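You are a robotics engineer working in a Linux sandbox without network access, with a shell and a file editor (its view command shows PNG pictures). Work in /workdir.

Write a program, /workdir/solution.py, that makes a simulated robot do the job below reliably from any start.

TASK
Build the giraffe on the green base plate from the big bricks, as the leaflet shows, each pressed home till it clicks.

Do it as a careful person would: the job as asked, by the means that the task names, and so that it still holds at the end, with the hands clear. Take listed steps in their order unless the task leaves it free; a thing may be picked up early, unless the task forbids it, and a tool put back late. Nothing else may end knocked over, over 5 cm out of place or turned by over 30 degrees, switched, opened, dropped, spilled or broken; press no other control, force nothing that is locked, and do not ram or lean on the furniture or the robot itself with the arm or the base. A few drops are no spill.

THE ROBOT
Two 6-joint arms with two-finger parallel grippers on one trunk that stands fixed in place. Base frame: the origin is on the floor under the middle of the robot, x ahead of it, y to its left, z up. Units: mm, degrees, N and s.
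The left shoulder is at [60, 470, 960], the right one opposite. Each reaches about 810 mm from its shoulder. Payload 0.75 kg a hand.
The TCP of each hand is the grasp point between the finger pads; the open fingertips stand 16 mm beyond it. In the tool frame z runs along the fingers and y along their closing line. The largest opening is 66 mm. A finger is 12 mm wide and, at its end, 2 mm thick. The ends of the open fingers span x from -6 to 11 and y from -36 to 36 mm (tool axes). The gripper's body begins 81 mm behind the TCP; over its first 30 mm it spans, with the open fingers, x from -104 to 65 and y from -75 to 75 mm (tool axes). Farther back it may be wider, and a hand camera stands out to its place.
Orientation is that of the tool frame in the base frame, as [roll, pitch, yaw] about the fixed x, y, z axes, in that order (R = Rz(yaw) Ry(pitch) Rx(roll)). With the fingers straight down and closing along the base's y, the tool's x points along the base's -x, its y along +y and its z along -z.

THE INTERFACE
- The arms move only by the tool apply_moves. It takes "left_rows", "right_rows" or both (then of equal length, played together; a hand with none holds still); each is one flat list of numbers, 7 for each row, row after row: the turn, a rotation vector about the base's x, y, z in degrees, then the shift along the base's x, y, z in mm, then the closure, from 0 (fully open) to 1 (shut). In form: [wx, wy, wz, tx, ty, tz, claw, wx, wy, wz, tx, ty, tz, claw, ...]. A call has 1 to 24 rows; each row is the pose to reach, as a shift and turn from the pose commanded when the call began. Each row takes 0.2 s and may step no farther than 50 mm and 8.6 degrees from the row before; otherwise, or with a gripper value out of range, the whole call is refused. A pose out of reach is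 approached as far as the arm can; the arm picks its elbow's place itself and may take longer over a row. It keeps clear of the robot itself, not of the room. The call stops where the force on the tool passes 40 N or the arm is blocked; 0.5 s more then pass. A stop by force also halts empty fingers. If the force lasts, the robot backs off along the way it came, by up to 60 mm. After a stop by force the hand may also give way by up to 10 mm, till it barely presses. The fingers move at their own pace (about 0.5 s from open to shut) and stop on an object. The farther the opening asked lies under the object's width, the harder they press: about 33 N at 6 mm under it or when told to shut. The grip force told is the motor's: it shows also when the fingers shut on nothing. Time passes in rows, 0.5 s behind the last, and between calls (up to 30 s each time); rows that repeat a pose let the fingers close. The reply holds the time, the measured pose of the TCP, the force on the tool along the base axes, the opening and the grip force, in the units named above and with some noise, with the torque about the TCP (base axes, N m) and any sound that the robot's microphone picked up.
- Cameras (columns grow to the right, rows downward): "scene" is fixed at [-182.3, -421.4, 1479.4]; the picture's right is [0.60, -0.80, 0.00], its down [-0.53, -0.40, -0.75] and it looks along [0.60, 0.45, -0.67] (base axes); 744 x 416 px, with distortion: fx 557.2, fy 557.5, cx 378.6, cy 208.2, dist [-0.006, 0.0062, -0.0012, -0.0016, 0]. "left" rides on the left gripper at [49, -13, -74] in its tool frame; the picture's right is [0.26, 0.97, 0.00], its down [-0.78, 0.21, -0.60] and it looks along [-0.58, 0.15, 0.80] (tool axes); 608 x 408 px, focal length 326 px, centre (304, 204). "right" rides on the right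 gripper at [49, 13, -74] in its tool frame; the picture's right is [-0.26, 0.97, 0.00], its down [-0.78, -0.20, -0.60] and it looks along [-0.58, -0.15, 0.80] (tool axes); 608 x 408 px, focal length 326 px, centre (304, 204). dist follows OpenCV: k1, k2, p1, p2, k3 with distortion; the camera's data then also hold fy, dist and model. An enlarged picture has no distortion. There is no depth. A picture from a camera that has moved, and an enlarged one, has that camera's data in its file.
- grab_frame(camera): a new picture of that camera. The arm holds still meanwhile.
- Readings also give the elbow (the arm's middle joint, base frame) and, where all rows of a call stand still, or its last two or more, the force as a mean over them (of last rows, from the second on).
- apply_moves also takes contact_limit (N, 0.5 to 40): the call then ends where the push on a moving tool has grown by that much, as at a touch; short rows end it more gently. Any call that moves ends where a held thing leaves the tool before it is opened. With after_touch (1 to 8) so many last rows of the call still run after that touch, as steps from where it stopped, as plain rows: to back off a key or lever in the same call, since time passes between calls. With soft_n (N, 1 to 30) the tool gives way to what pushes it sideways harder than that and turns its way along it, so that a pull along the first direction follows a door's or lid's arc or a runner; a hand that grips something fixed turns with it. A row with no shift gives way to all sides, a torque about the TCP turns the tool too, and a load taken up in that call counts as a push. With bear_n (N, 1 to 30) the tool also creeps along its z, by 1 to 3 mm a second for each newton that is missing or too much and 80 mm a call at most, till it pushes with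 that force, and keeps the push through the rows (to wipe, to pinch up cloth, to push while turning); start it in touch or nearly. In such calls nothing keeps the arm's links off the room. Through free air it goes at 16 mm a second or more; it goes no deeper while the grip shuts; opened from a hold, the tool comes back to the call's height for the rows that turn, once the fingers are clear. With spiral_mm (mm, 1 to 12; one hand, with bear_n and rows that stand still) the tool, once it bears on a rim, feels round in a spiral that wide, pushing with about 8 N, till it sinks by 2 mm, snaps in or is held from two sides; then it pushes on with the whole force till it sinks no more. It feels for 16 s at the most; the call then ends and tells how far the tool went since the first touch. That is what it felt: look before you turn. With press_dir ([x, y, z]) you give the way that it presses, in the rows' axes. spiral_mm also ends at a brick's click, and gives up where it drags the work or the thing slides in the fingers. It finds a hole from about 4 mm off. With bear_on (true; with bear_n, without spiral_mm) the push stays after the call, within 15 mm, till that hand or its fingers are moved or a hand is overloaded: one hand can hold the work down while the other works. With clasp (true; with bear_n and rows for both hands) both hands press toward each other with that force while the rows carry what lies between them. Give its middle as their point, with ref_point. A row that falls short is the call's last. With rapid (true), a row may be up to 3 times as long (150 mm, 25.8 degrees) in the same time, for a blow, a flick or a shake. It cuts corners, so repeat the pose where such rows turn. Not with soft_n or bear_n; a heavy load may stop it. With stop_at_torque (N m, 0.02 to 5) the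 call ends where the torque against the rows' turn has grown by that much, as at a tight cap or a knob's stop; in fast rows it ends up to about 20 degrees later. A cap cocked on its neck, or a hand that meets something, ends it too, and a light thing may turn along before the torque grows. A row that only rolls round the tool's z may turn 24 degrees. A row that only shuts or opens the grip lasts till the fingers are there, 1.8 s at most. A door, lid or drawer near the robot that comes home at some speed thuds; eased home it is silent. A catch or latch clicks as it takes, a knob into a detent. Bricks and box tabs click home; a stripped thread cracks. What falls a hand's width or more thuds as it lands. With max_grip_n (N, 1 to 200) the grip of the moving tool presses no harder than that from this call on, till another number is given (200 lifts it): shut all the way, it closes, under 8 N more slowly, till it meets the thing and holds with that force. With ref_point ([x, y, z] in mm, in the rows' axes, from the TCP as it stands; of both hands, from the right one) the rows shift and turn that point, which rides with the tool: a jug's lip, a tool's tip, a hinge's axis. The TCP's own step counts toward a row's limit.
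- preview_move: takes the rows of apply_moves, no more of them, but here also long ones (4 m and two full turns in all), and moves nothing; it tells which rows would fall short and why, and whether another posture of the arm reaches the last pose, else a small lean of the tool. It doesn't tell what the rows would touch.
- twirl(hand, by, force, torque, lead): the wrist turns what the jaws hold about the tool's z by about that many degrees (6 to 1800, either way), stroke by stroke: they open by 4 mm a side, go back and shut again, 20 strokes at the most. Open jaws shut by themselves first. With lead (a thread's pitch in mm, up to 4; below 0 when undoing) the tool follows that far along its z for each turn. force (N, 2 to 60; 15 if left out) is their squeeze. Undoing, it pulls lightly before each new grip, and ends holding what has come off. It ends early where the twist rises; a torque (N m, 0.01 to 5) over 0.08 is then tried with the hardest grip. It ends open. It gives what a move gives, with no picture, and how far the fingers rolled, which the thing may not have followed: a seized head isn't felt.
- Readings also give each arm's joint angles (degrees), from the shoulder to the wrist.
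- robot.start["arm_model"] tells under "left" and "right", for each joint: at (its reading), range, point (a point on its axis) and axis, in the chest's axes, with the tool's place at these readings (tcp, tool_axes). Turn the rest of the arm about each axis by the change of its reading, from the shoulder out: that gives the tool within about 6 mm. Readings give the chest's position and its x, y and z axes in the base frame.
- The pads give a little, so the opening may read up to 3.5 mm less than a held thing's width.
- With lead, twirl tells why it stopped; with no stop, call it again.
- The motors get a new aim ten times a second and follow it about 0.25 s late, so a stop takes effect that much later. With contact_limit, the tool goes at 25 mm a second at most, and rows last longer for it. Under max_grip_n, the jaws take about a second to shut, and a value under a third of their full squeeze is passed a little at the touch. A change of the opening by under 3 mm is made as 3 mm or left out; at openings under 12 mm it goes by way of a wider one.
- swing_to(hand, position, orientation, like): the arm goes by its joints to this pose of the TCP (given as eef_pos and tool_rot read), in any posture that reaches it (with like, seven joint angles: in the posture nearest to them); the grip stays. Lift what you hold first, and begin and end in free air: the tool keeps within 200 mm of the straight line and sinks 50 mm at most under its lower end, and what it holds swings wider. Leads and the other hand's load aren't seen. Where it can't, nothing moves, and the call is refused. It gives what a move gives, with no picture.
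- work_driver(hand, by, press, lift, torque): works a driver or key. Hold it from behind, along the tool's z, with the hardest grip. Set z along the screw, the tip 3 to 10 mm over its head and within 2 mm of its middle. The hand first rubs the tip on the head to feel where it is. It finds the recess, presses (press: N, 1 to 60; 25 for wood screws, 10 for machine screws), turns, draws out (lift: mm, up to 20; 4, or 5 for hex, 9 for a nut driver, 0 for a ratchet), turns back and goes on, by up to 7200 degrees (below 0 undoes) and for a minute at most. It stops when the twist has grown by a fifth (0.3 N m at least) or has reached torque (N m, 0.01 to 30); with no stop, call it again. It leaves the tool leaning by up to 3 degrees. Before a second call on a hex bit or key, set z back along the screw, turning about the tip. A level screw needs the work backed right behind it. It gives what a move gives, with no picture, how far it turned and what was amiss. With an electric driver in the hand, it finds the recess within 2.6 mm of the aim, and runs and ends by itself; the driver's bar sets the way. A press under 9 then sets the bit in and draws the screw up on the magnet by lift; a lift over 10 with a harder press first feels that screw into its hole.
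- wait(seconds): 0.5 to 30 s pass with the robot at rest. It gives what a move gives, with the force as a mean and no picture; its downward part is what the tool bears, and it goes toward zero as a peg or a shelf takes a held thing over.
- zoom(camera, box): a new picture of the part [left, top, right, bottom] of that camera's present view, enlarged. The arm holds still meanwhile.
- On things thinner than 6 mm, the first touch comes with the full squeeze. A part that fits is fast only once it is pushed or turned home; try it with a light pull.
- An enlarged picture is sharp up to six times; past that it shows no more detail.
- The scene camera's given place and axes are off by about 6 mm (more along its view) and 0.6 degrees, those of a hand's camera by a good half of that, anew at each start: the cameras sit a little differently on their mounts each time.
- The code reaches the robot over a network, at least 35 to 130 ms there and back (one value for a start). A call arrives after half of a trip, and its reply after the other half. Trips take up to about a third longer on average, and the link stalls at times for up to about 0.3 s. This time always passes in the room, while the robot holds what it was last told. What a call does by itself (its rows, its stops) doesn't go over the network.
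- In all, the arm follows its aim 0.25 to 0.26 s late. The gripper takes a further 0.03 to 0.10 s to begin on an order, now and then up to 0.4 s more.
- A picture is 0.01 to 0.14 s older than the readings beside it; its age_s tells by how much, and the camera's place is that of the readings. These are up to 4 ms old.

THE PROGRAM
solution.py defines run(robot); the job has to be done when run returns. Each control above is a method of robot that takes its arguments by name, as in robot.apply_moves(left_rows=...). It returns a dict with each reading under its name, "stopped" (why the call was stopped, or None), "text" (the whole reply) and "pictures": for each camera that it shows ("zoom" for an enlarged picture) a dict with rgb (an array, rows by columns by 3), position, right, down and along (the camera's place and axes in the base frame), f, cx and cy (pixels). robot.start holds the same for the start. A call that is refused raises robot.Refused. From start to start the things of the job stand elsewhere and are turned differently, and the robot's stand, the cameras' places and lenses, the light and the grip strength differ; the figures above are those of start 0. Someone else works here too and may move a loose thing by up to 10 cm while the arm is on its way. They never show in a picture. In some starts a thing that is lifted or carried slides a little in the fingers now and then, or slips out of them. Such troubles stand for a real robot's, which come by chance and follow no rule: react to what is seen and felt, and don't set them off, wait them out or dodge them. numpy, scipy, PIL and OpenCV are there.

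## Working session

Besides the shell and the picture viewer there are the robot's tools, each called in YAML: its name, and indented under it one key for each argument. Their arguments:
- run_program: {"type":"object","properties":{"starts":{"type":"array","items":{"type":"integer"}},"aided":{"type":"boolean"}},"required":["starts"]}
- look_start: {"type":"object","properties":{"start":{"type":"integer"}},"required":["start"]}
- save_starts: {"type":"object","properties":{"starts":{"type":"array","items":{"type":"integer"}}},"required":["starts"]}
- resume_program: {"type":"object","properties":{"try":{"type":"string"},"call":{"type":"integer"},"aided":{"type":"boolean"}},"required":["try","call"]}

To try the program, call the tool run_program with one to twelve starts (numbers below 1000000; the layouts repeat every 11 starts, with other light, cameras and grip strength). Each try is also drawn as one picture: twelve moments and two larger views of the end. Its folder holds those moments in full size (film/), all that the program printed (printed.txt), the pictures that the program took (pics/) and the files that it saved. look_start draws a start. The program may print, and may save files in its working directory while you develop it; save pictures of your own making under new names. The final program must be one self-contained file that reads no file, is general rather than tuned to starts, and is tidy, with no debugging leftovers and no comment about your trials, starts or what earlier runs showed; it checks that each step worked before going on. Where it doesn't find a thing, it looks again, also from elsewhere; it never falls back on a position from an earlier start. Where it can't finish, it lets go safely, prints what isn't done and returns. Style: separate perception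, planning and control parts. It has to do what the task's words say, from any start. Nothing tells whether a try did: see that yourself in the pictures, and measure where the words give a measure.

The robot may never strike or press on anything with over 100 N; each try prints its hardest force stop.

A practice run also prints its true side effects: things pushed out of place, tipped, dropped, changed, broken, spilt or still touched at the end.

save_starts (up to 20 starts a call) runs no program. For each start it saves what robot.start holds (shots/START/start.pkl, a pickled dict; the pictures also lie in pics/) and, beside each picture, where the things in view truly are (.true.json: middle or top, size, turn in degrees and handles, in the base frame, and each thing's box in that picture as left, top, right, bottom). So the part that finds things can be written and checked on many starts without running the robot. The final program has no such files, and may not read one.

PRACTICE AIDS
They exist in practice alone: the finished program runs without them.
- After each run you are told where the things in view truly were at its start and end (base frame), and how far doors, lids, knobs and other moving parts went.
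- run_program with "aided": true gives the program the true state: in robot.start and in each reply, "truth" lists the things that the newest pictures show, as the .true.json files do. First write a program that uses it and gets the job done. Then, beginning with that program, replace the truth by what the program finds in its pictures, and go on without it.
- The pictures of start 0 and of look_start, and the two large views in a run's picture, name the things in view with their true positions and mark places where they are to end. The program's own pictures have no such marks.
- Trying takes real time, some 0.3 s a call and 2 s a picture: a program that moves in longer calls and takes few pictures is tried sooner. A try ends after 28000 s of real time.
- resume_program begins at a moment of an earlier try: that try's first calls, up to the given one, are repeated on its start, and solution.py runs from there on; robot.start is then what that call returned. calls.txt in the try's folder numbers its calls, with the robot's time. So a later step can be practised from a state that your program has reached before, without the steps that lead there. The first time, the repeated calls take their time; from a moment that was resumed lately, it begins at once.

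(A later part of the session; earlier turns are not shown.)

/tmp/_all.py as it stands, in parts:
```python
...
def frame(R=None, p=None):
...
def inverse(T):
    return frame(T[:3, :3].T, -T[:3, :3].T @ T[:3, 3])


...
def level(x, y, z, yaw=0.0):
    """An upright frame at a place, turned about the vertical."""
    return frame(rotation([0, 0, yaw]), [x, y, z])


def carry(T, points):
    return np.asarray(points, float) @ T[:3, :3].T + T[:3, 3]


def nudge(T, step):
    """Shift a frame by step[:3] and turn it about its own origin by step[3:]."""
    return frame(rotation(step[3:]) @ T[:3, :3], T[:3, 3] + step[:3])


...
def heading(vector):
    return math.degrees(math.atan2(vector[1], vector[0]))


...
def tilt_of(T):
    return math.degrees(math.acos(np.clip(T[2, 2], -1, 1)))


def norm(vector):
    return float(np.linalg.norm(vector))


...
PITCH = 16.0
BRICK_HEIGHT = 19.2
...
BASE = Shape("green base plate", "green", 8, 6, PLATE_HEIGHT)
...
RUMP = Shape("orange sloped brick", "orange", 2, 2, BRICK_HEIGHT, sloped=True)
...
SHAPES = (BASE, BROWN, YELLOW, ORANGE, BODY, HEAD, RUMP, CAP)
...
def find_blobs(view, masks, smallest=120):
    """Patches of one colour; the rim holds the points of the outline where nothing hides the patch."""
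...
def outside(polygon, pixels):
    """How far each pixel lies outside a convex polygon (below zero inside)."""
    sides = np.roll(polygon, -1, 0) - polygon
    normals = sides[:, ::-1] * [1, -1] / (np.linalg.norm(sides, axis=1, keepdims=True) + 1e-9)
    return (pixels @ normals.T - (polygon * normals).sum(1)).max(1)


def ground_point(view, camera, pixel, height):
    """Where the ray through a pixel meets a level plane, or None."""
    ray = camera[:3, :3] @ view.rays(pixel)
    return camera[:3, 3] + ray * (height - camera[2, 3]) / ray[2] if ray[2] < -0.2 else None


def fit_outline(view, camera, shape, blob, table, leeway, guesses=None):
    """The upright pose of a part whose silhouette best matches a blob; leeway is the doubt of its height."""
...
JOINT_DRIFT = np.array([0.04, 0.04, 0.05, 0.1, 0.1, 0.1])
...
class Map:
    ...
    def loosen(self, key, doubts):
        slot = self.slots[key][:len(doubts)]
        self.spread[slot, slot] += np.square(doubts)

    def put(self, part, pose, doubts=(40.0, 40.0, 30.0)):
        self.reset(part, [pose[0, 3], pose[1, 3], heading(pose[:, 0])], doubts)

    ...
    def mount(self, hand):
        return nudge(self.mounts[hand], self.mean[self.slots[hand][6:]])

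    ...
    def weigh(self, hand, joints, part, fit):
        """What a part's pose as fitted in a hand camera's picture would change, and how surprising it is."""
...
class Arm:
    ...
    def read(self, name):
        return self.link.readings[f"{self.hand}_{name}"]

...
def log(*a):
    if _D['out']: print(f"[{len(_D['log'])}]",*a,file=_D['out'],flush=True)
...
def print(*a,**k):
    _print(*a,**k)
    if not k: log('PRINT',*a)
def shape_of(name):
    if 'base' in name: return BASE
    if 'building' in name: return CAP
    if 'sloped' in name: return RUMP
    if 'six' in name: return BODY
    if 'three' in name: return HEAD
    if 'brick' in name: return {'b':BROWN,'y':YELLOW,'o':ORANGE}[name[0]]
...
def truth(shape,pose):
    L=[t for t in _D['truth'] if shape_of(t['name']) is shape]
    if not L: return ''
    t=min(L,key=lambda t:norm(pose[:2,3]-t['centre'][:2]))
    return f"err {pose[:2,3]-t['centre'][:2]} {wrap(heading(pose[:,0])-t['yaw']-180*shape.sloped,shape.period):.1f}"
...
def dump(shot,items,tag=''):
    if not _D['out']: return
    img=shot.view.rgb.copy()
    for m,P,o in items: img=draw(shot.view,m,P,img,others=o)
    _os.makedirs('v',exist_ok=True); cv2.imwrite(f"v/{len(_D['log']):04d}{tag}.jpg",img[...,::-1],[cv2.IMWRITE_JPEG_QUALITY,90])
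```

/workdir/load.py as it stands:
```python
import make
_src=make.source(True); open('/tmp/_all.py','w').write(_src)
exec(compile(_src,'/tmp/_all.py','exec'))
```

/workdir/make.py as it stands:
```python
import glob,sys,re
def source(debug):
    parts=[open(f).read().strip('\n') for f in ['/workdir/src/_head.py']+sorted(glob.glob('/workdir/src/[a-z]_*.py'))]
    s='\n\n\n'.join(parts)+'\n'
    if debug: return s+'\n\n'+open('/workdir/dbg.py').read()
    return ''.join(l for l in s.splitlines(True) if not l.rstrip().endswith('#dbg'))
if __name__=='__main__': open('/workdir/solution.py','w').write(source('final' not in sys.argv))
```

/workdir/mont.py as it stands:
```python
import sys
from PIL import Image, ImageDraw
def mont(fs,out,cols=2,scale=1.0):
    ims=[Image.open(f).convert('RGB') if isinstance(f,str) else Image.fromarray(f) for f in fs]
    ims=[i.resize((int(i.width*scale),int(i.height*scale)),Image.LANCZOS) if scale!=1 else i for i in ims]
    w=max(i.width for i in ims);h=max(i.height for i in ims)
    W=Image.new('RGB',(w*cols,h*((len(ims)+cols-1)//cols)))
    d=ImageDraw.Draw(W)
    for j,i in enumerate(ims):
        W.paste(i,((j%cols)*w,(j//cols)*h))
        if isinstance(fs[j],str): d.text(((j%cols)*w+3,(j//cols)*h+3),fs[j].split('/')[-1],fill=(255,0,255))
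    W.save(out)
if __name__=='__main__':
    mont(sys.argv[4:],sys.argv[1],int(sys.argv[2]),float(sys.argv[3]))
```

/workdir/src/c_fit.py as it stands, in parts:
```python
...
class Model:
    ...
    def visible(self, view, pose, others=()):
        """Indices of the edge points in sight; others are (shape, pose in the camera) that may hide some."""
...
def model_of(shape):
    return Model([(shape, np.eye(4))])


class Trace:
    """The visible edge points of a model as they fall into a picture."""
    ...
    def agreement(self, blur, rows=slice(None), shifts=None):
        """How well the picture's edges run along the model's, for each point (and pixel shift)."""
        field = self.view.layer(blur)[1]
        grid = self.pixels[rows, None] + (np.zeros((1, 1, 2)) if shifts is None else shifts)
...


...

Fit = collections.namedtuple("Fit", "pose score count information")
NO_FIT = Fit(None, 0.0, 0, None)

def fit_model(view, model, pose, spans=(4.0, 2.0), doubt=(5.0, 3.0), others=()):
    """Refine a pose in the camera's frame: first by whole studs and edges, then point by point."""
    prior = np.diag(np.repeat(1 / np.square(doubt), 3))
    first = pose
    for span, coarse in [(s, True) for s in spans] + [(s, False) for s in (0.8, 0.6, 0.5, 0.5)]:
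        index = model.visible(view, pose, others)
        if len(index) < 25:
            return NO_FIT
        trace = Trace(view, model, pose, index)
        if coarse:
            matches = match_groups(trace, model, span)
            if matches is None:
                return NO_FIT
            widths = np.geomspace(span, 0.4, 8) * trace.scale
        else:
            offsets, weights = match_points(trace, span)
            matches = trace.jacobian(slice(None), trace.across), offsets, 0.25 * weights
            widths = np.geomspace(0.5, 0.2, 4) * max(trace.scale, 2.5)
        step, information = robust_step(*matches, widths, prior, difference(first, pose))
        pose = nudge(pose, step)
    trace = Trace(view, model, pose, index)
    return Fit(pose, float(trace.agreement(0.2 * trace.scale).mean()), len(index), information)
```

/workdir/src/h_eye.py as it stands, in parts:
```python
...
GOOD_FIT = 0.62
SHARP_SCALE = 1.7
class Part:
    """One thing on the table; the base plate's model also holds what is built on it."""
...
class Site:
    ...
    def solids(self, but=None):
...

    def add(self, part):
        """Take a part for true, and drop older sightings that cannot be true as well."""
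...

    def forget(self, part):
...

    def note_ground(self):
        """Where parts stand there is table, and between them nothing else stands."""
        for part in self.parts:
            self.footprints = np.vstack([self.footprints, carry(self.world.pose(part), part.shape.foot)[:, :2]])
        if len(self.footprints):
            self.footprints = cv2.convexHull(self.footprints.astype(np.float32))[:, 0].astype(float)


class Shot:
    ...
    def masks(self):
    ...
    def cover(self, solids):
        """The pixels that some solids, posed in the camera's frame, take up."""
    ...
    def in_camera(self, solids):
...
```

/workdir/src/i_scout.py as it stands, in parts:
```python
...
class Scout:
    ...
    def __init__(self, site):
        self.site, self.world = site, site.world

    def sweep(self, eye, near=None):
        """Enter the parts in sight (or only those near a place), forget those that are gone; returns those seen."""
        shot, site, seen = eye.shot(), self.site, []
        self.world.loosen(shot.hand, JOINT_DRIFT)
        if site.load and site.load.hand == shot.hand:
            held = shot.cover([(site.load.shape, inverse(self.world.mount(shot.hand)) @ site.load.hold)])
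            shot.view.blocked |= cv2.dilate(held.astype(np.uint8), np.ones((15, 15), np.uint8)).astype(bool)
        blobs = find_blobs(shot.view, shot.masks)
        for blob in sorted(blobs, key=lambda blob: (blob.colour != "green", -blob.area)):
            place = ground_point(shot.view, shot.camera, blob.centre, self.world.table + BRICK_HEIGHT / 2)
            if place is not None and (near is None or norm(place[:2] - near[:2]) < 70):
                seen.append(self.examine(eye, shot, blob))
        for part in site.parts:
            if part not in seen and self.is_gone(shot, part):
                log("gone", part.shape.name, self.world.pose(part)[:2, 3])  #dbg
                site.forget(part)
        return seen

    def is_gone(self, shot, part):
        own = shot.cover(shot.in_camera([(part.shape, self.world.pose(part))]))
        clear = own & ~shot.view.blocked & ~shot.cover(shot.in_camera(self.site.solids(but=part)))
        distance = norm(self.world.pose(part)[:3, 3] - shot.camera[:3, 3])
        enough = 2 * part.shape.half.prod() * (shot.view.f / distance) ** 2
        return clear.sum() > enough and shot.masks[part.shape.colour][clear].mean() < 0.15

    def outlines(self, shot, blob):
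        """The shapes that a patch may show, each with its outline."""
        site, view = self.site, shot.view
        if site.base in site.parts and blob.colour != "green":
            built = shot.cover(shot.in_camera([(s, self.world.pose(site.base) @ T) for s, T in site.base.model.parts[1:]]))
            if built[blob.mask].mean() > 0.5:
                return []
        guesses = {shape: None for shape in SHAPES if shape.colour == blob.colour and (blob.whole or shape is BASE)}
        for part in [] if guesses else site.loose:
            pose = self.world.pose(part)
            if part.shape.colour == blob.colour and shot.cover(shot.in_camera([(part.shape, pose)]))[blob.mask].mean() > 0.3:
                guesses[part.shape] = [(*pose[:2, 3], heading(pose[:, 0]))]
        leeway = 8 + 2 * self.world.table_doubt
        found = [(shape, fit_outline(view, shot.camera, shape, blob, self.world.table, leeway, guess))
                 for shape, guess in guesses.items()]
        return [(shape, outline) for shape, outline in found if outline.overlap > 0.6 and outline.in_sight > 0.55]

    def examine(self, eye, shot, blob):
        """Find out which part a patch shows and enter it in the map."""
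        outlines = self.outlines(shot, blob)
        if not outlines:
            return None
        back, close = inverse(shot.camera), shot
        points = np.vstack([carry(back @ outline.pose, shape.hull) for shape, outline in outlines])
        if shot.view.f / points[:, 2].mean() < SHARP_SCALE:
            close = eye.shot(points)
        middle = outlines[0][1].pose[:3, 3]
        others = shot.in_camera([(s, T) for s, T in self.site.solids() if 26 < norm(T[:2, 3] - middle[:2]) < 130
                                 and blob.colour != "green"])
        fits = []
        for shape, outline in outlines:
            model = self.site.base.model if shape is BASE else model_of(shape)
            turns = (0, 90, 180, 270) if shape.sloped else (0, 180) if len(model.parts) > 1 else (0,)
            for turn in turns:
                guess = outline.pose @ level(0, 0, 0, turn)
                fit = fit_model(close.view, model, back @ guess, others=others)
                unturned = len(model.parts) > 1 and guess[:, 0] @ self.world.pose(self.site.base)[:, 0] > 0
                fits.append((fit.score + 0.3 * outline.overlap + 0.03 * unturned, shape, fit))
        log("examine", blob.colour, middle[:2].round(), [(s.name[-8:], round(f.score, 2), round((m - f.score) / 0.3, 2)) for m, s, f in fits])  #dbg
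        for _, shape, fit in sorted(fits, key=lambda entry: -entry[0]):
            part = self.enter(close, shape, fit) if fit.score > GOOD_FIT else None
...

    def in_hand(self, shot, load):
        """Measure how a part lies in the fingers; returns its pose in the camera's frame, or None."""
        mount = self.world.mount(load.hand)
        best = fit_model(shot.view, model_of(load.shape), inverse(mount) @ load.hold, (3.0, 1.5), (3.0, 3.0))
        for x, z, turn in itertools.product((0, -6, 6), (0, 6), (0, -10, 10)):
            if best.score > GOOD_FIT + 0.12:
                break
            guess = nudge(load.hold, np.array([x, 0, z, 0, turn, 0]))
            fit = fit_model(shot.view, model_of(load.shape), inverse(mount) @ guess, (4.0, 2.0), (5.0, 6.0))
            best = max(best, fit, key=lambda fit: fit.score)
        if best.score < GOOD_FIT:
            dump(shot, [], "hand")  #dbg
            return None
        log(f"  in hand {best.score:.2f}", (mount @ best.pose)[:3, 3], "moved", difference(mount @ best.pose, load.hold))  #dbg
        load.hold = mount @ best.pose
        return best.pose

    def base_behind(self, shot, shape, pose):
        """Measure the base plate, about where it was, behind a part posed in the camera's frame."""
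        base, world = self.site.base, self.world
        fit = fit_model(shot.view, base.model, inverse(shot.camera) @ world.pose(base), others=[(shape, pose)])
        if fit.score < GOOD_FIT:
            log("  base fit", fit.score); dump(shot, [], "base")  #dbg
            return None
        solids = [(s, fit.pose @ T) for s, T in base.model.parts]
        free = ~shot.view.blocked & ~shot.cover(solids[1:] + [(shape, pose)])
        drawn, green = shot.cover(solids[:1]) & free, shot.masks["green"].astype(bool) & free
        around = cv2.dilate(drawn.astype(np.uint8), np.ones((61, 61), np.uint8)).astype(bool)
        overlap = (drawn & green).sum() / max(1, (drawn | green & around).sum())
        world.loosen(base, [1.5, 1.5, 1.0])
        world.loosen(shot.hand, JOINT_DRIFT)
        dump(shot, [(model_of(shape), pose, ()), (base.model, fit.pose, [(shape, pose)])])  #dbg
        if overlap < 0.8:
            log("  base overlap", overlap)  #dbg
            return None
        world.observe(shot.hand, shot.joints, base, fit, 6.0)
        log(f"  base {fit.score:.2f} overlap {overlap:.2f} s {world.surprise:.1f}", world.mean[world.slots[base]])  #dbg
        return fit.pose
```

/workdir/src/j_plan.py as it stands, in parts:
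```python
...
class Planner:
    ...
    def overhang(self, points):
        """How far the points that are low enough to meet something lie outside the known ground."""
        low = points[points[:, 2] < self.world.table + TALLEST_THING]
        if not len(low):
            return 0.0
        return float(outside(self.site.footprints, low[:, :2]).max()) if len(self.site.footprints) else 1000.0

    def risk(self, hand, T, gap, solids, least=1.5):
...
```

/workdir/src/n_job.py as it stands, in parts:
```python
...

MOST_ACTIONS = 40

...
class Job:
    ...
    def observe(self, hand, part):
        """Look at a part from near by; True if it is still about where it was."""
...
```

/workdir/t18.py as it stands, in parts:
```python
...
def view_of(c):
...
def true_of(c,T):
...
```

View /tmp/m.png

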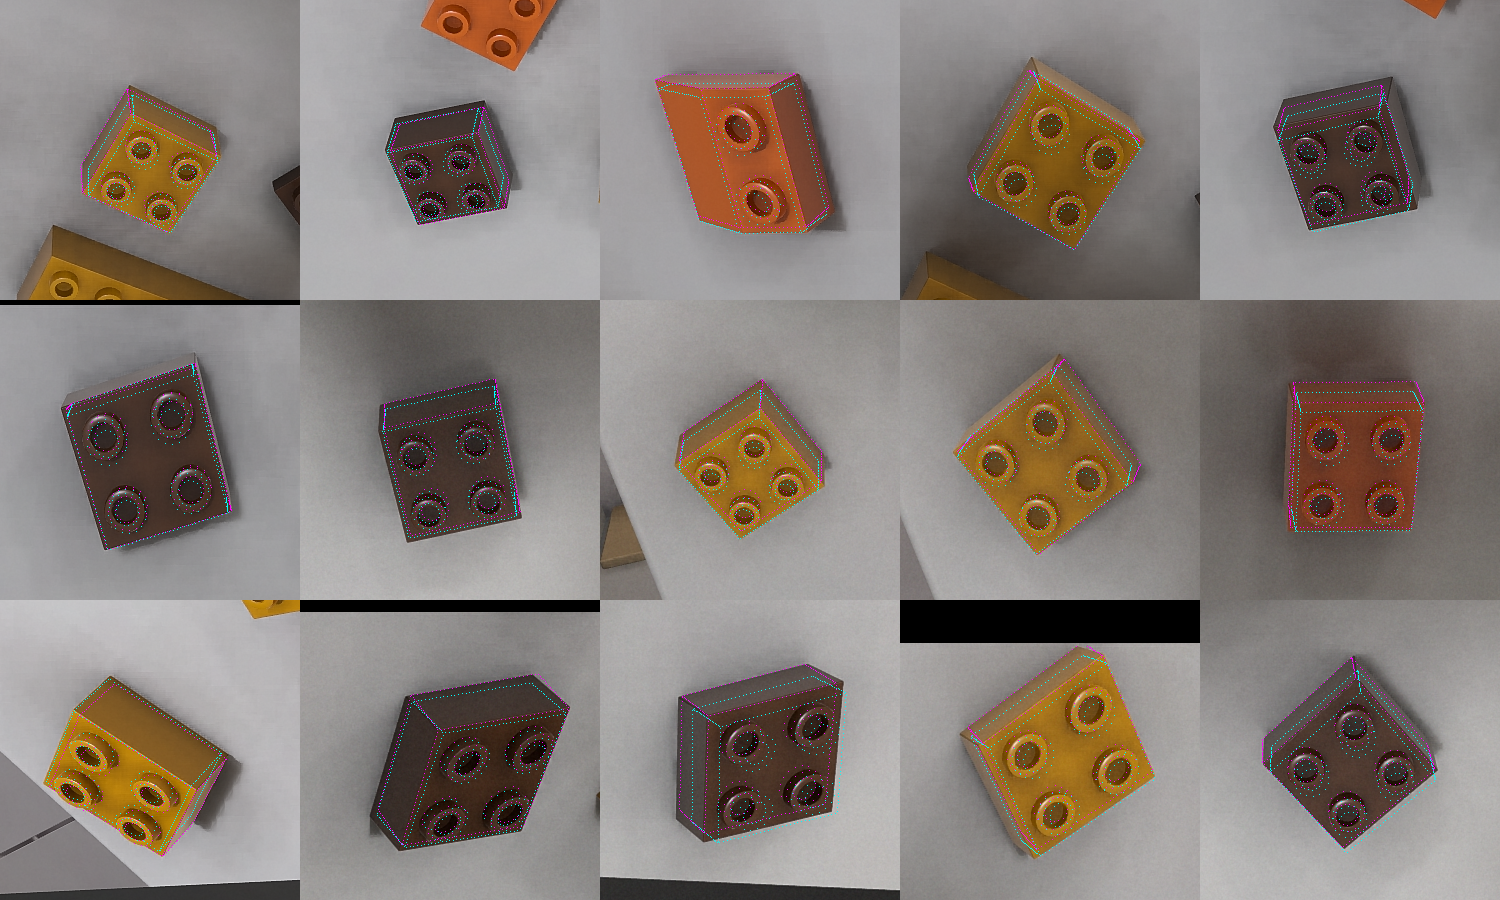

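```bash
cd /workdir && python - <<'EOF'
s=open('src/c_fit.py').read()
s=s.replace('''Fit = collections.namedtuple("Fit",''','''def align(view, model, pose, leeway, others=(), span=5.0):
    """Slide a pose along the line of sight (by up to leeway) and across it, till the model as a whole matches best."""
    index = model.visible(view, pose, others)
    if len(index) < 25:
        return pose
    index = index[::1 + len(index) // 300]
    trace = Trace(view, model, pose, index)
    middle, blur = trace.points.mean(0), max(0.7, 0.35 * trace.scale)
    stride = 0.6 / np.linalg.norm(trace.points - middle, axis=1).max()
    count = round(leeway / norm(middle) / stride)
    steps = np.arange(-span, span + 0.1, 0.5) * trace.scale
    shifts, best = np.stack(np.meshgrid(steps, steps), -1).reshape(-1, 2), (-1.0, pose)
    for share in stride * np.arange(-count, count + 1):
        trace = Trace(view, model, nudge(pose, np.r_[share * middle, 0, 0, 0]), index)
        scores = trace.agreement(blur, shifts=shifts[None]).mean(0)
        if scores.max() > best[0]:
            best = scores.max(), nudge(trace.pose, np.r_[shifts[scores.argmax()] / trace.scale, 0, 0, 0, 0])
    return best[1]


Fit = collections.namedtuple("Fit",''')
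open('src/c_fit.py','w').write(s)
EOF
cat > t19.py <<'EOF'
exec(open('t18.py').read().split("if __name__")[0])
import time
cases=[c for f in sys.argv[1:] for c in pickle.load(open(f,'rb'))]
T={ (t['name'],tuple(np.round(t['centre']))):t for c in cases for t in c['truth']}.values()
rows=[];t0=time.time()
for c in cases:
    t=true_of(c,T); sh=shape_of(t['name']) if t else None
    v=view_of(c); res={}; cam=c['cam']; tab,td=c['table']
    outs=dict(c['out']); ref=max(outs.values(),key=lambda o:o[1])
    for s in SHAPES:
        if s.colour!=c['colour']: continue
        if s.name not in outs and s.colour!='brown': continue
        o=outs.get(s.name,ref); P=o[0].copy()
        mid=carry(P,(0,0,s.height/2)); ray=mid-cam[:3,3]; P[:3,3]+=ray*(tab-P[2,3])/ray[2]
        fs=[]
        for k in ((0,90,180,270) if s.sloped else (0,)):
            g=align(v,model_of(s),inverse(cam)@P@level(0,0,0,k),10+1.5*td)
            fs.append(fit_model(v,model_of(s),g,(2.0,1.2)))
        f=max(fs,key=lambda f:f.score)
        if f.pose is not None: res[s]=(f.score,(cam@f.pose)[2,3]-tab,tilt_of(cam@f.pose),o[1])
    if not res: continue
    b=max(res,key=lambda s:res[s][0])
    other=max([res[s][0] for s in res if s is not sh],default=0)
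    rows.append((sh,res.get(sh,(0,))[0],other))
    if sh is None and other>0.55 or sh and (res.get(sh,(0,))[0]<0.8 or res[sh][0]-other<0.06):
        print(c['n'],sh and sh.name,{s.name[-9:]:np.round(r,2).tolist() for s,r in res.items()})
print(time.time()-t0,len(rows))
for s in SHAPES:
    a=np.array([(r[1],r[1]-r[2]) for r in rows if r[0] is s]); print(s.name,len(a),a.min(0),np.median(a,0))
EOF
python t19.py cases_016.pkl
```

```text
34 None {'2x2 brick': [0.56, -10.87, 3.43, 0.76], 'ped brick': [0.31, -9.42, 0.48, 0.82]}
35 None {'2x2 brick': [0.77, -12.98, 0.77, 0.7]}
41 brown 2x2 brick {'2x2 brick': [0.86, 0.8, 1.54, 0.92], '2x2 plate': [0.83, 13.64, 1.27, 0.95]}
44 None {'2x2 brick': [0.78, -16.43, 5.41, 0.67]}
52 None {'2x2 brick': [0.8, -8.78, 2.99, 0.68]}
160 orange sloped brick {'2x2 brick': [0.53, -0.36, 0.33, 0.84], 'ped brick': [0.79, -0.16, 0.47, 0.87]}
215 brown 2x2 brick {'2x2 brick': [0.85, 1.09, 2.4, 0.9], '2x2 plate': [0.83, 13.7, 1.8, 0.94]}
241 brown 2x2 brick {'2x2 brick': [0.82, 1.73, 0.53, 0.89], '2x2 plate': [0.85, 11.96, 1.53, 0.89]}
325 brown 2x2 brick {'2x2 brick': [0.84, 0.69, 1.24, 0.82], '2x2 plate': [0.8, 13.26, 1.1, 0.89]}
333 yellow 2x3 brick {'2x2 brick': [0.87, -0.52, 0.43, 0.82], '2x3 brick': [0.91, -0.54, 0.33, 0.93]}
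351 brown 2x2 brick {'2x2 brick': [0.84, 0.2, 0.18, 0.89], '2x2 plate': [0.8, 13.12, 0.19, 0.96]}
23.46219778060913 243
green base plate 5 [0.84 0.84] [0.86 0.86]
brown 2x2 brick 24 [ 0.81 -0.03] [0.87 0.09]
yellow 2x2 brick 39 [0.82 0.24] [0.9 0.3]
orange 2x2 brick 28 [0.81 0.16] [0.91 0.22]
yellow 2x6 brick 13 [0.88 0.88] [0.92 0.92]
yellow 2x3 brick 19 [0.85 0.05] [0.91 0.55]
orange sloped brick 14 [0.79 0.26] [0.89 0.33]
brown 2x2 plate 7 [0.84 0.07] [0.88 0.14]
```

```bash
cd /workdir && python - <<'EOF'
s=open('src/i_scout.py').read()
a=s.index('    def sweep(self'); b=s.index('    def is_gone')
s=s[:a]+'''    def sweep(self, eye, near=None):
        """Enter the parts in sight (or only those near a place), forget those that are gone; returns those seen."""
        shot, site, seen = eye.shot(), self.site, []
        self.world.loosen(shot.hand, JOINT_DRIFT)
        if site.load and site.load.hand == shot.hand:
            held = shot.cover([(site.load.shape, inverse(self.world.mount(shot.hand)) @ site.load.hold)])
            shot.view.blocked |= cv2.dilate(held.astype(np.uint8), np.ones((15, 15), np.uint8)).astype(bool)
        blobs = find_blobs(shot.view, shot.masks)
        for blob in sorted(blobs, key=lambda blob: (blob.colour != "green", blob.colour == "brown", -blob.area)):
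            place = ground_point(shot.view, shot.camera, blob.centre, self.world.table + BRICK_HEIGHT / 2)
            if place is not None and self.is_telling(shot, place) and (near is None or norm(place[:2] - near[:2]) < 70):
                seen.append(self.examine(eye, shot, blob))
        for part in site.parts:
            if part not in seen and self.is_gone(shot, part):
                log("gone", part.shape.name, self.world.pose(part)[:2, 3])  #dbg
                site.forget(part)
        return seen

    def is_telling(self, shot, place):
        """Beyond the known ground only steep views count, since the leaflet's drawings look like bricks seen aslant."""
        ray = place - shot.camera[:3, 3]
        return self.site.beyond(place[None]) < 15 or -ray[2] > norm(ray[:2])

'''+s[b:]
a=s.index('    def outlines(self'); b=s.index('    def in_hand')
s=s[:a]+'''    def outlines(self, shot, blob):
        """The shapes that a patch may show, each with its outline."""
        site, view = self.site, shot.view
        if site.base in site.parts and blob.colour != "green":
            built = shot.cover(shot.in_camera([(s, self.world.pose(site.base) @ T) for s, T in site.base.model.parts[1:]]))
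            if built[blob.mask].mean() > 0.5:
                return []
        guesses = {shape: None for shape in SHAPES if shape.colour == blob.colour and (blob.whole or shape is BASE)}
        for part in [] if guesses else site.loose:
            pose = self.world.pose(part)
            if part.shape.colour == blob.colour and shot.cover(shot.in_camera([(part.shape, pose)]))[blob.mask].mean() > 0.3:
                guesses[part.shape] = [(*pose[:2, 3], heading(pose[:, 0]))]
        leeway = 8 + 2 * self.world.table_doubt
        found = [(shape, fit_outline(view, shot.camera, shape, blob, self.world.table, leeway, guess))
                 for shape, guess in guesses.items()]
        return [(shape, outline) for shape, outline in found if outline.overlap > 0.55 and outline.in_sight > 0.55]

    def match(self, shot, shape, outline, others):
        """Fit a shape's model, starting from its outline; returns the fit with a merit that allows for its height."""
        site, world, camera = self.site, self.world, shot.camera
        model, pose = site.base.model if shape is BASE else model_of(shape), outline.pose
        ray = carry(pose, (0, 0, shape.height / 2)) - camera[:3, 3]
        if shape is not BASE:
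            pose = nudge(pose, np.r_[ray * (world.table - pose[2, 3]) / ray[2], 0, 0, 0])
        leeway = 6.0 if shape is BASE else 0.04 * norm(ray) + 1.5 * world.table_doubt
        fits = []
        for turn in (0, 90, 180, 270) if shape.sloped else (0, 180) if len(model.parts) > 1 else (0,):
            guess = pose @ level(0, 0, 0, turn)
            fit = fit_model(shot.view, model, align(shot.view, model, inverse(camera) @ guess, leeway, others), others=others)
            unturned = len(model.parts) > 1 and guess[:, 0] @ world.pose(site.base)[:, 0] > 0
            fits.append((fit.score + 0.03 * unturned, fit))
        merit, fit = max(fits, key=lambda entry: entry[0])
        if fit.score < GOOD_FIT:
            return -math.inf, fit
        world.put(self.trial, camera @ fit.pose)
        surprise = world.weigh(shot.hand, shot.joints, self.trial, fit)[0]
        return merit + 0.3 * outline.overlap - 0.04 * surprise ** 2, fit

    def examine(self, eye, shot, blob):
        """Find out which part a patch shows and enter it in the map; None unless one shape clearly fits best."""
        outlines = self.outlines(shot, blob)
        if not outlines:
            return None
        back, close = inverse(shot.camera), shot
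        points = np.vstack([carry(back @ outline.pose, shape.hull) for shape, outline in outlines])
        if shot.view.f / points[:, 2].mean() < SHARP_SCALE:
            close = eye.shot(points)
        middle = outlines[0][1].pose[:3, 3]
        others = shot.in_camera([(s, T) for s, T in self.site.solids() if 26 < norm(T[:2, 3] - middle[:2]) < 130
                                 and blob.colour != "green"])
        found = sorted(((*self.match(close, shape, outline, others), shape) for shape, outline in outlines),
                       key=lambda entry: -entry[0])
        log("examine", blob.colour, middle[:2].round(), [(s.name[-8:], round(f.score, 2), round(m, 2)) for m, f, s in found])  #dbg
        merit, fit, shape = found[0]
        dump(close, [(self.site.base.model if shape is BASE else model_of(shape), fit.pose, others)])  #dbg
        if merit < GOOD_FIT or len(found) > 1 and found[1][0] > merit - 0.05:
            return None
        return self.enter(close, shape, fit)

    def enter(self, shot, shape, fit):
        """Match a fit with a known part, or else make a new one of it."""
        site, world, pose = self.site, self.world, shot.camera @ fit.pose
        known = [part for part in site.parts if part.shape is shape and norm(world.pose(part)[:2, 3] - pose[:2, 3]) < 45]
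        part = next((part for part in known if world.observe(shot.hand, shot.joints, part, fit, 2.5)), None)
        if part is None:
            part = site.base if shape is BASE else Part(shape)
            world.put(part, pose)
            world.observe(shot.hand, shot.joints, part, fit, math.inf)
        log("  entered", shape.name, part in known, round(world.surprise, 1), world.mean[world.slots[part]], truth(shape, pose))  #dbg
        site.add(part)
        return part

'''+s[b:]
s=s.replace('''        self.site, self.world = site, site.world

    def sweep''','''        self.site, self.world, self.trial = site, site.world, Part(RUMP)

    def sweep''')
a=s.index('    def base_behind')
s=s[:a]+'''    def base_behind(self, shot, shape, pose):
        """Measure the base plate, about where it was, behind a part posed in the camera's frame."""
        base, world, others = self.site.base, self.world, [(shape, pose)]
        guess = align(shot.view, base.model, inverse(shot.camera) @ world.pose(base), 0.0, others)
        fit = fit_model(shot.view, base.model, guess, others=others)
        dump(shot, [(model_of(shape), pose, ()), (base.model, fit.pose, others)])  #dbg
        if fit.score < GOOD_FIT or self.is_offset(shot, fit.pose, others):
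            log("  base fit", fit.score)  #dbg
            return None
        world.loosen(base, [1.5, 1.5, 1.0])
        world.loosen(shot.hand, JOINT_DRIFT)
        world.observe(shot.hand, shot.joints, base, fit, 6.0)
        log(f"  base {fit.score:.2f} s {world.surprise:.1f}", world.mean[world.slots[base]])  #dbg
        return fit.pose

    def is_offset(self, shot, pose, others):
        """Whether a fit of the base plate is off by whole rows of studs: some are missing, or green lies outside."""
        model = self.site.base.model
        trace = Trace(shot.view, model, pose, model.visible(shot.view, pose, others))
        groups, agreement = model.groups[trace.index], trace.agreement(0.2 * trace.scale)[:, 0]
        studs = [agreement[groups == group].mean() for group in np.unique(groups[model.on_stud[trace.index]])
                 if (groups == group).sum() >= 16]
        plate = shot.cover([(BASE, pose)]).astype(np.uint8)
        inner, outer = (cv2.dilate(plate, np.ones((2 * round(width * trace.scale) + 1,) * 2, np.uint8)) for width in (2, 12))
        stray = (shot.masks["green"] & (outer - inner)).sum() / (PITCH * trace.scale) ** 2
        log("  offset?", len(studs), np.sort(studs)[:3], round(stray, 2))  #dbg
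        return stray > 0.5 or np.sum(np.array(studs) < 0.3) > 1 + len(studs) / 20
'''
open('src/i_scout.py','w').write(s)
s=open('src/h_eye.py').read()
s=s.replace('''    def note_ground(self):''','''    def beyond(self, points):
        """How far the farthest of some points lies outside the known ground."""
        return float(outside(self.footprints, points[:, :2]).max()) if len(self.footprints) else 1000.0

    def note_ground(self):''')
open('src/h_eye.py','w').write(s)
s=open('src/j_plan.py').read()
s=s.replace('''        if not len(low):
            return 0.0
        return float(outside(self.site.footprints, low[:, :2]).max()) if len(self.site.footprints) else 1000.0
''','''        return self.site.beyond(low) if len(low) else 0.0
''')
open('src/j_plan.py','w').write(s)
s=open('src/c_fit.py').read()
s=s.replace("def fit_model(view, model, pose, spans=(4.0, 2.0),","def fit_model(view, model, pose, spans=(2.5, 1.2),")
open('src/c_fit.py','w').write(s)
s=open('src/n_job.py').read()
s=s.replace("MOST_ACTIONS = 40","MOST_ACTIONS = 14")
open('src/n_job.py','w').write(s)
EOF
cat > show.sh <<'EOF'
#!/bin/bash
# short digest of a try's log
grep -v "examine\|route\|entered\|offset?\|in hand\|  base 0\|   at \|  gap\|push\|grasp miss" $1/out.txt | cut -c1-${2:-130}
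EOF
chmod +x show.sh; python make.py; git add -A >/dev/null 2>&1; git status --short | wc -l; cat .gitignore
```

```text
0
runs
shots
pics
start0
__pycache__bash: git: command not found
```

run_program:
  starts: [1,4]
  aided: true

```text
start 1: the program ran to its end; ended at 896 s after 655 calls; force stops 0; side effects: none; picture: runs/017_start1/film.png
truly, at the start (base frame, mm): green base plate middle [294.0, 68.0, 735.0], turned 32.0 degrees; brown two-by-two brick middle [479.0, 140.0, 742.0], turned -58.0 degrees; brown two-by-two brick middle [344.0, -156.0, 742.0], turned -91.0 degrees; yellow two-by-two brick middle [463.0, -109.0, 742.0], turned 77.0 degrees; yellow two-by-two brick middle [402.0, 213.0, 742.0], turned -99.0 degrees; yellow two-by-six brick middle [461.0, 239.0, 742.0], turned 84.0 degrees; orange two-by-two sloped brick middle [440.0, 8.0, 742.0], turned -69.0 degrees; orange two-by-two brick middle [413.0, 138.0, 742.0], turned -101.0 degrees; yellow two-by-two brick middle [494.0, -204.0, 742.0], turned 111.0 degrees; orange two-by-two brick middle [525.0, -120.0, 742.0], turned 76.0 degrees; yellow two-by-three brick middle [525.0, -38.0, 742.0], turned 108.0 degrees; brown two-by-two building plate middle [398.0, 277.0, 735.0], turned 55.0 degrees; electric cross screwdriver middle [368.0, 389.0, 889.0], turned 0.0 degrees; way bar (green end pushed in: it drives in; red: o middle [368.0, 384.0, 838.0], slid to 5.0 (shut -5.0, open 5.0); cross screwdriver middle [451.0, 390.0, 831.0], turned 0.0 degrees; electric cross screwdriver shaft middle [368.0, 390.0, 785.0], turned to -0.0 degrees (shut 0.0, open 360.0)
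truly, at the end (base frame, mm): green base plate middle [292.0, 82.0, 735.0], turned 32.0 degrees; brown two-by-two brick middle [265.0, 65.0, 748.0], turned 122.0 degrees; brown two-by-two brick middle [319.0, 99.0, 748.0], turned -148.0 degrees; yellow two-by-two brick middle [319.0, 99.0, 767.0], turned 32.0 degrees; yellow two-by-two brick middle [265.0, 65.0, 767.0], turned 32.0 degrees; yellow two-by-six brick middle [292.0, 82.0, 787.0], turned -148.0 degrees; orange two-by-two sloped brick middle [265.0, 65.0, 806.0], turned -148.0 degrees; orange two-by-two brick middle [319.0, 99.0, 806.0], turned -58.0 degrees; yellow two-by-two brick middle [319.0, 99.0, 825.0], turned 32.0 degrees; orange two-by-two brick middle [319.0, 99.0, 844.0], turned 32.0 degrees; yellow two-by-three brick middle [326.0, 103.0, 863.0], turned -148.0 degrees; brown two-by-two building plate middle [319.0, 99.0, 876.0], turned 122.0 degrees; electric cross screwdriver middle [368.0, 389.0, 889.0], turned 0.0 degrees; way bar (green end pushed in: it drives in; red: o middle [368.0, 384.0, 838.0], slid to 5.0 (shut -5.0, open 5.0); cross screwdriver middle [451.0, 390.0, 831.0], turned 0.0 degrees; electric cross screwdriver shaft middle [368.0, 390.0, 785.0], turned to -0.0 degrees (shut 0.0, open 360.0)
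truly, parts that move: way bar (green end pushed in: it drives in; red: o slides from -5 (shut) to 5 (open) mm: 5 at the start, 5 to 5 on the way, 5 at the end; electric cross screwdriver shaft turns from 0 (shut) to 360 (open) degrees: -0 at the start, -0 to -0 on the way, -0 at the end
Step 11: the brown 2x2 plate is not on its place; trying again.
Not finished: the green base plate or brown 2x2 plate was not found. Still to be put on: brown 2x2 plate.

start 4: the program ran to its end; ended at 255 s after 200 calls; force stops 1, the hardest at 40 N; side effects: giraffe is still touched; picture: runs/017_start4/film.png
truly, at the start (base frame, mm): green base plate middle [440.0, 115.0, 735.0], turned -80.0 degrees; brown two-by-two brick middle [513.0, 343.0, 742.0], turned -114.0 degrees; brown two-by-two brick middle [318.0, 51.0, 742.0], turned -109.0 degrees; yellow two-by-two brick middle [546.0, -9.0, 742.0], turned 79.0 degrees; yellow two-by-two brick middle [376.0, 232.0, 742.0], turned -72.0 degrees; yellow two-by-six brick middle [562.0, 235.0, 742.0], turned 103.0 degrees; orange two-by-two sloped brick middle [446.0, -46.0, 742.0], turned -72.0 degrees; orange two-by-two brick middle [490.0, 219.0, 742.0], turned -99.0 degrees; yellow two-by-two brick middle [509.0, -107.0, 742.0], turned 83.0 degrees; orange two-by-two brick middle [558.0, 57.0, 742.0], turned 109.0 degrees; yellow two-by-three brick middle [287.0, 151.0, 742.0], turned 4.0 degrees; brown two-by-two building plate middle [288.0, 290.0, 735.0], turned 103.0 degrees; electric cross screwdriver middle [418.0, 489.0, 889.0], turned 0.0 degrees; way bar (green end pushed in: it drives in; red: o middle [418.0, 484.0, 838.0], slid to 5.0 (shut -5.0, open 5.0); cross screwdriver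 middle [501.0, 490.0, 831.0], turned 0.0 degrees; electric cross screwdriver shaft middle [417.0, 490.0, 785.0], turned to -0.0 degrees (shut 0.0, open 360.0)
truly, at the end (base frame, mm): green base plate middle [298.0, 395.0, 1012.0], turned -1.0 degrees; brown two-by-two brick middle [330.0, 396.0, 1045.0], turned -91.0 degrees; brown two-by-two brick middle [330.0, 395.0, 1026.0], turned 179.0 degrees; yellow two-by-two brick middle [546.0, -9.0, 742.0], turned 79.0 degrees; yellow two-by-six brick middle [562.0, 235.0, 742.0], turned 103.0 degrees; orange two-by-two sloped brick middle [446.0, -46.0, 742.0], turned -72.0 degrees; orange two-by-two brick middle [490.0, 219.0, 742.0], turned -99.0 degrees; yellow two-by-two brick middle [509.0, -107.0, 742.0], turned 83.0 degrees; orange two-by-two brick middle [558.0, 57.0, 742.0], turned 109.0 degrees; yellow two-by-three brick middle [287.0, 151.0, 742.0], turned 4.0 degrees; electric cross screwdriver middle [418.0, 489.0, 889.0], turned 0.0 degrees; cross screwdriver middle [501.0, 490.0, 831.0], turned 0.0 degrees; tool block middle [460.0, 490.0, 765.0], turned 0.0 degrees; fittings block middle [470.0, 585.0, 742.0], turned -90.0 degrees; pivot pin middle [495.0, 585.0, 754.0], turned -90.0 degrees; pivot pin middle [545.0, 585.0, 754.0], turned -90.0 degrees
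truly, parts that move: way bar (green end pushed in: it drives in; red: o slides from -5 (shut) to 5 (open) mm: 5 at the start, 5 to 5 on the way, 5 at the end; electric cross screwdriver shaft turns from 0 (shut) to 360 (open) degrees: -0 at the start, -0 to -0 on the way, -0 at the end
Step 1: the base plate is not where it was; trying again.
Step 1: the brown 2x2 brick is not on its place; trying again.
Step 1: the left arm stopped: stopped in row 3 (left hand): the force on the tool passed its limit at 40 N (the readings are from after the stop); the commanded pose is now the measured one; trying again.
Not finished: the brown 2x2 brick could not be put on. Still to be put on: brown 2x2 brick, brown 2x2 brick, yellow 2x2 brick, yellow 2x2 brick, yellow 2x6 brick, orange sloped brick, orange 2x2 brick, yellow 2x2 brick, orange 2x2 brick, yellow 2x3 brick, brown 2x2 plate.
```

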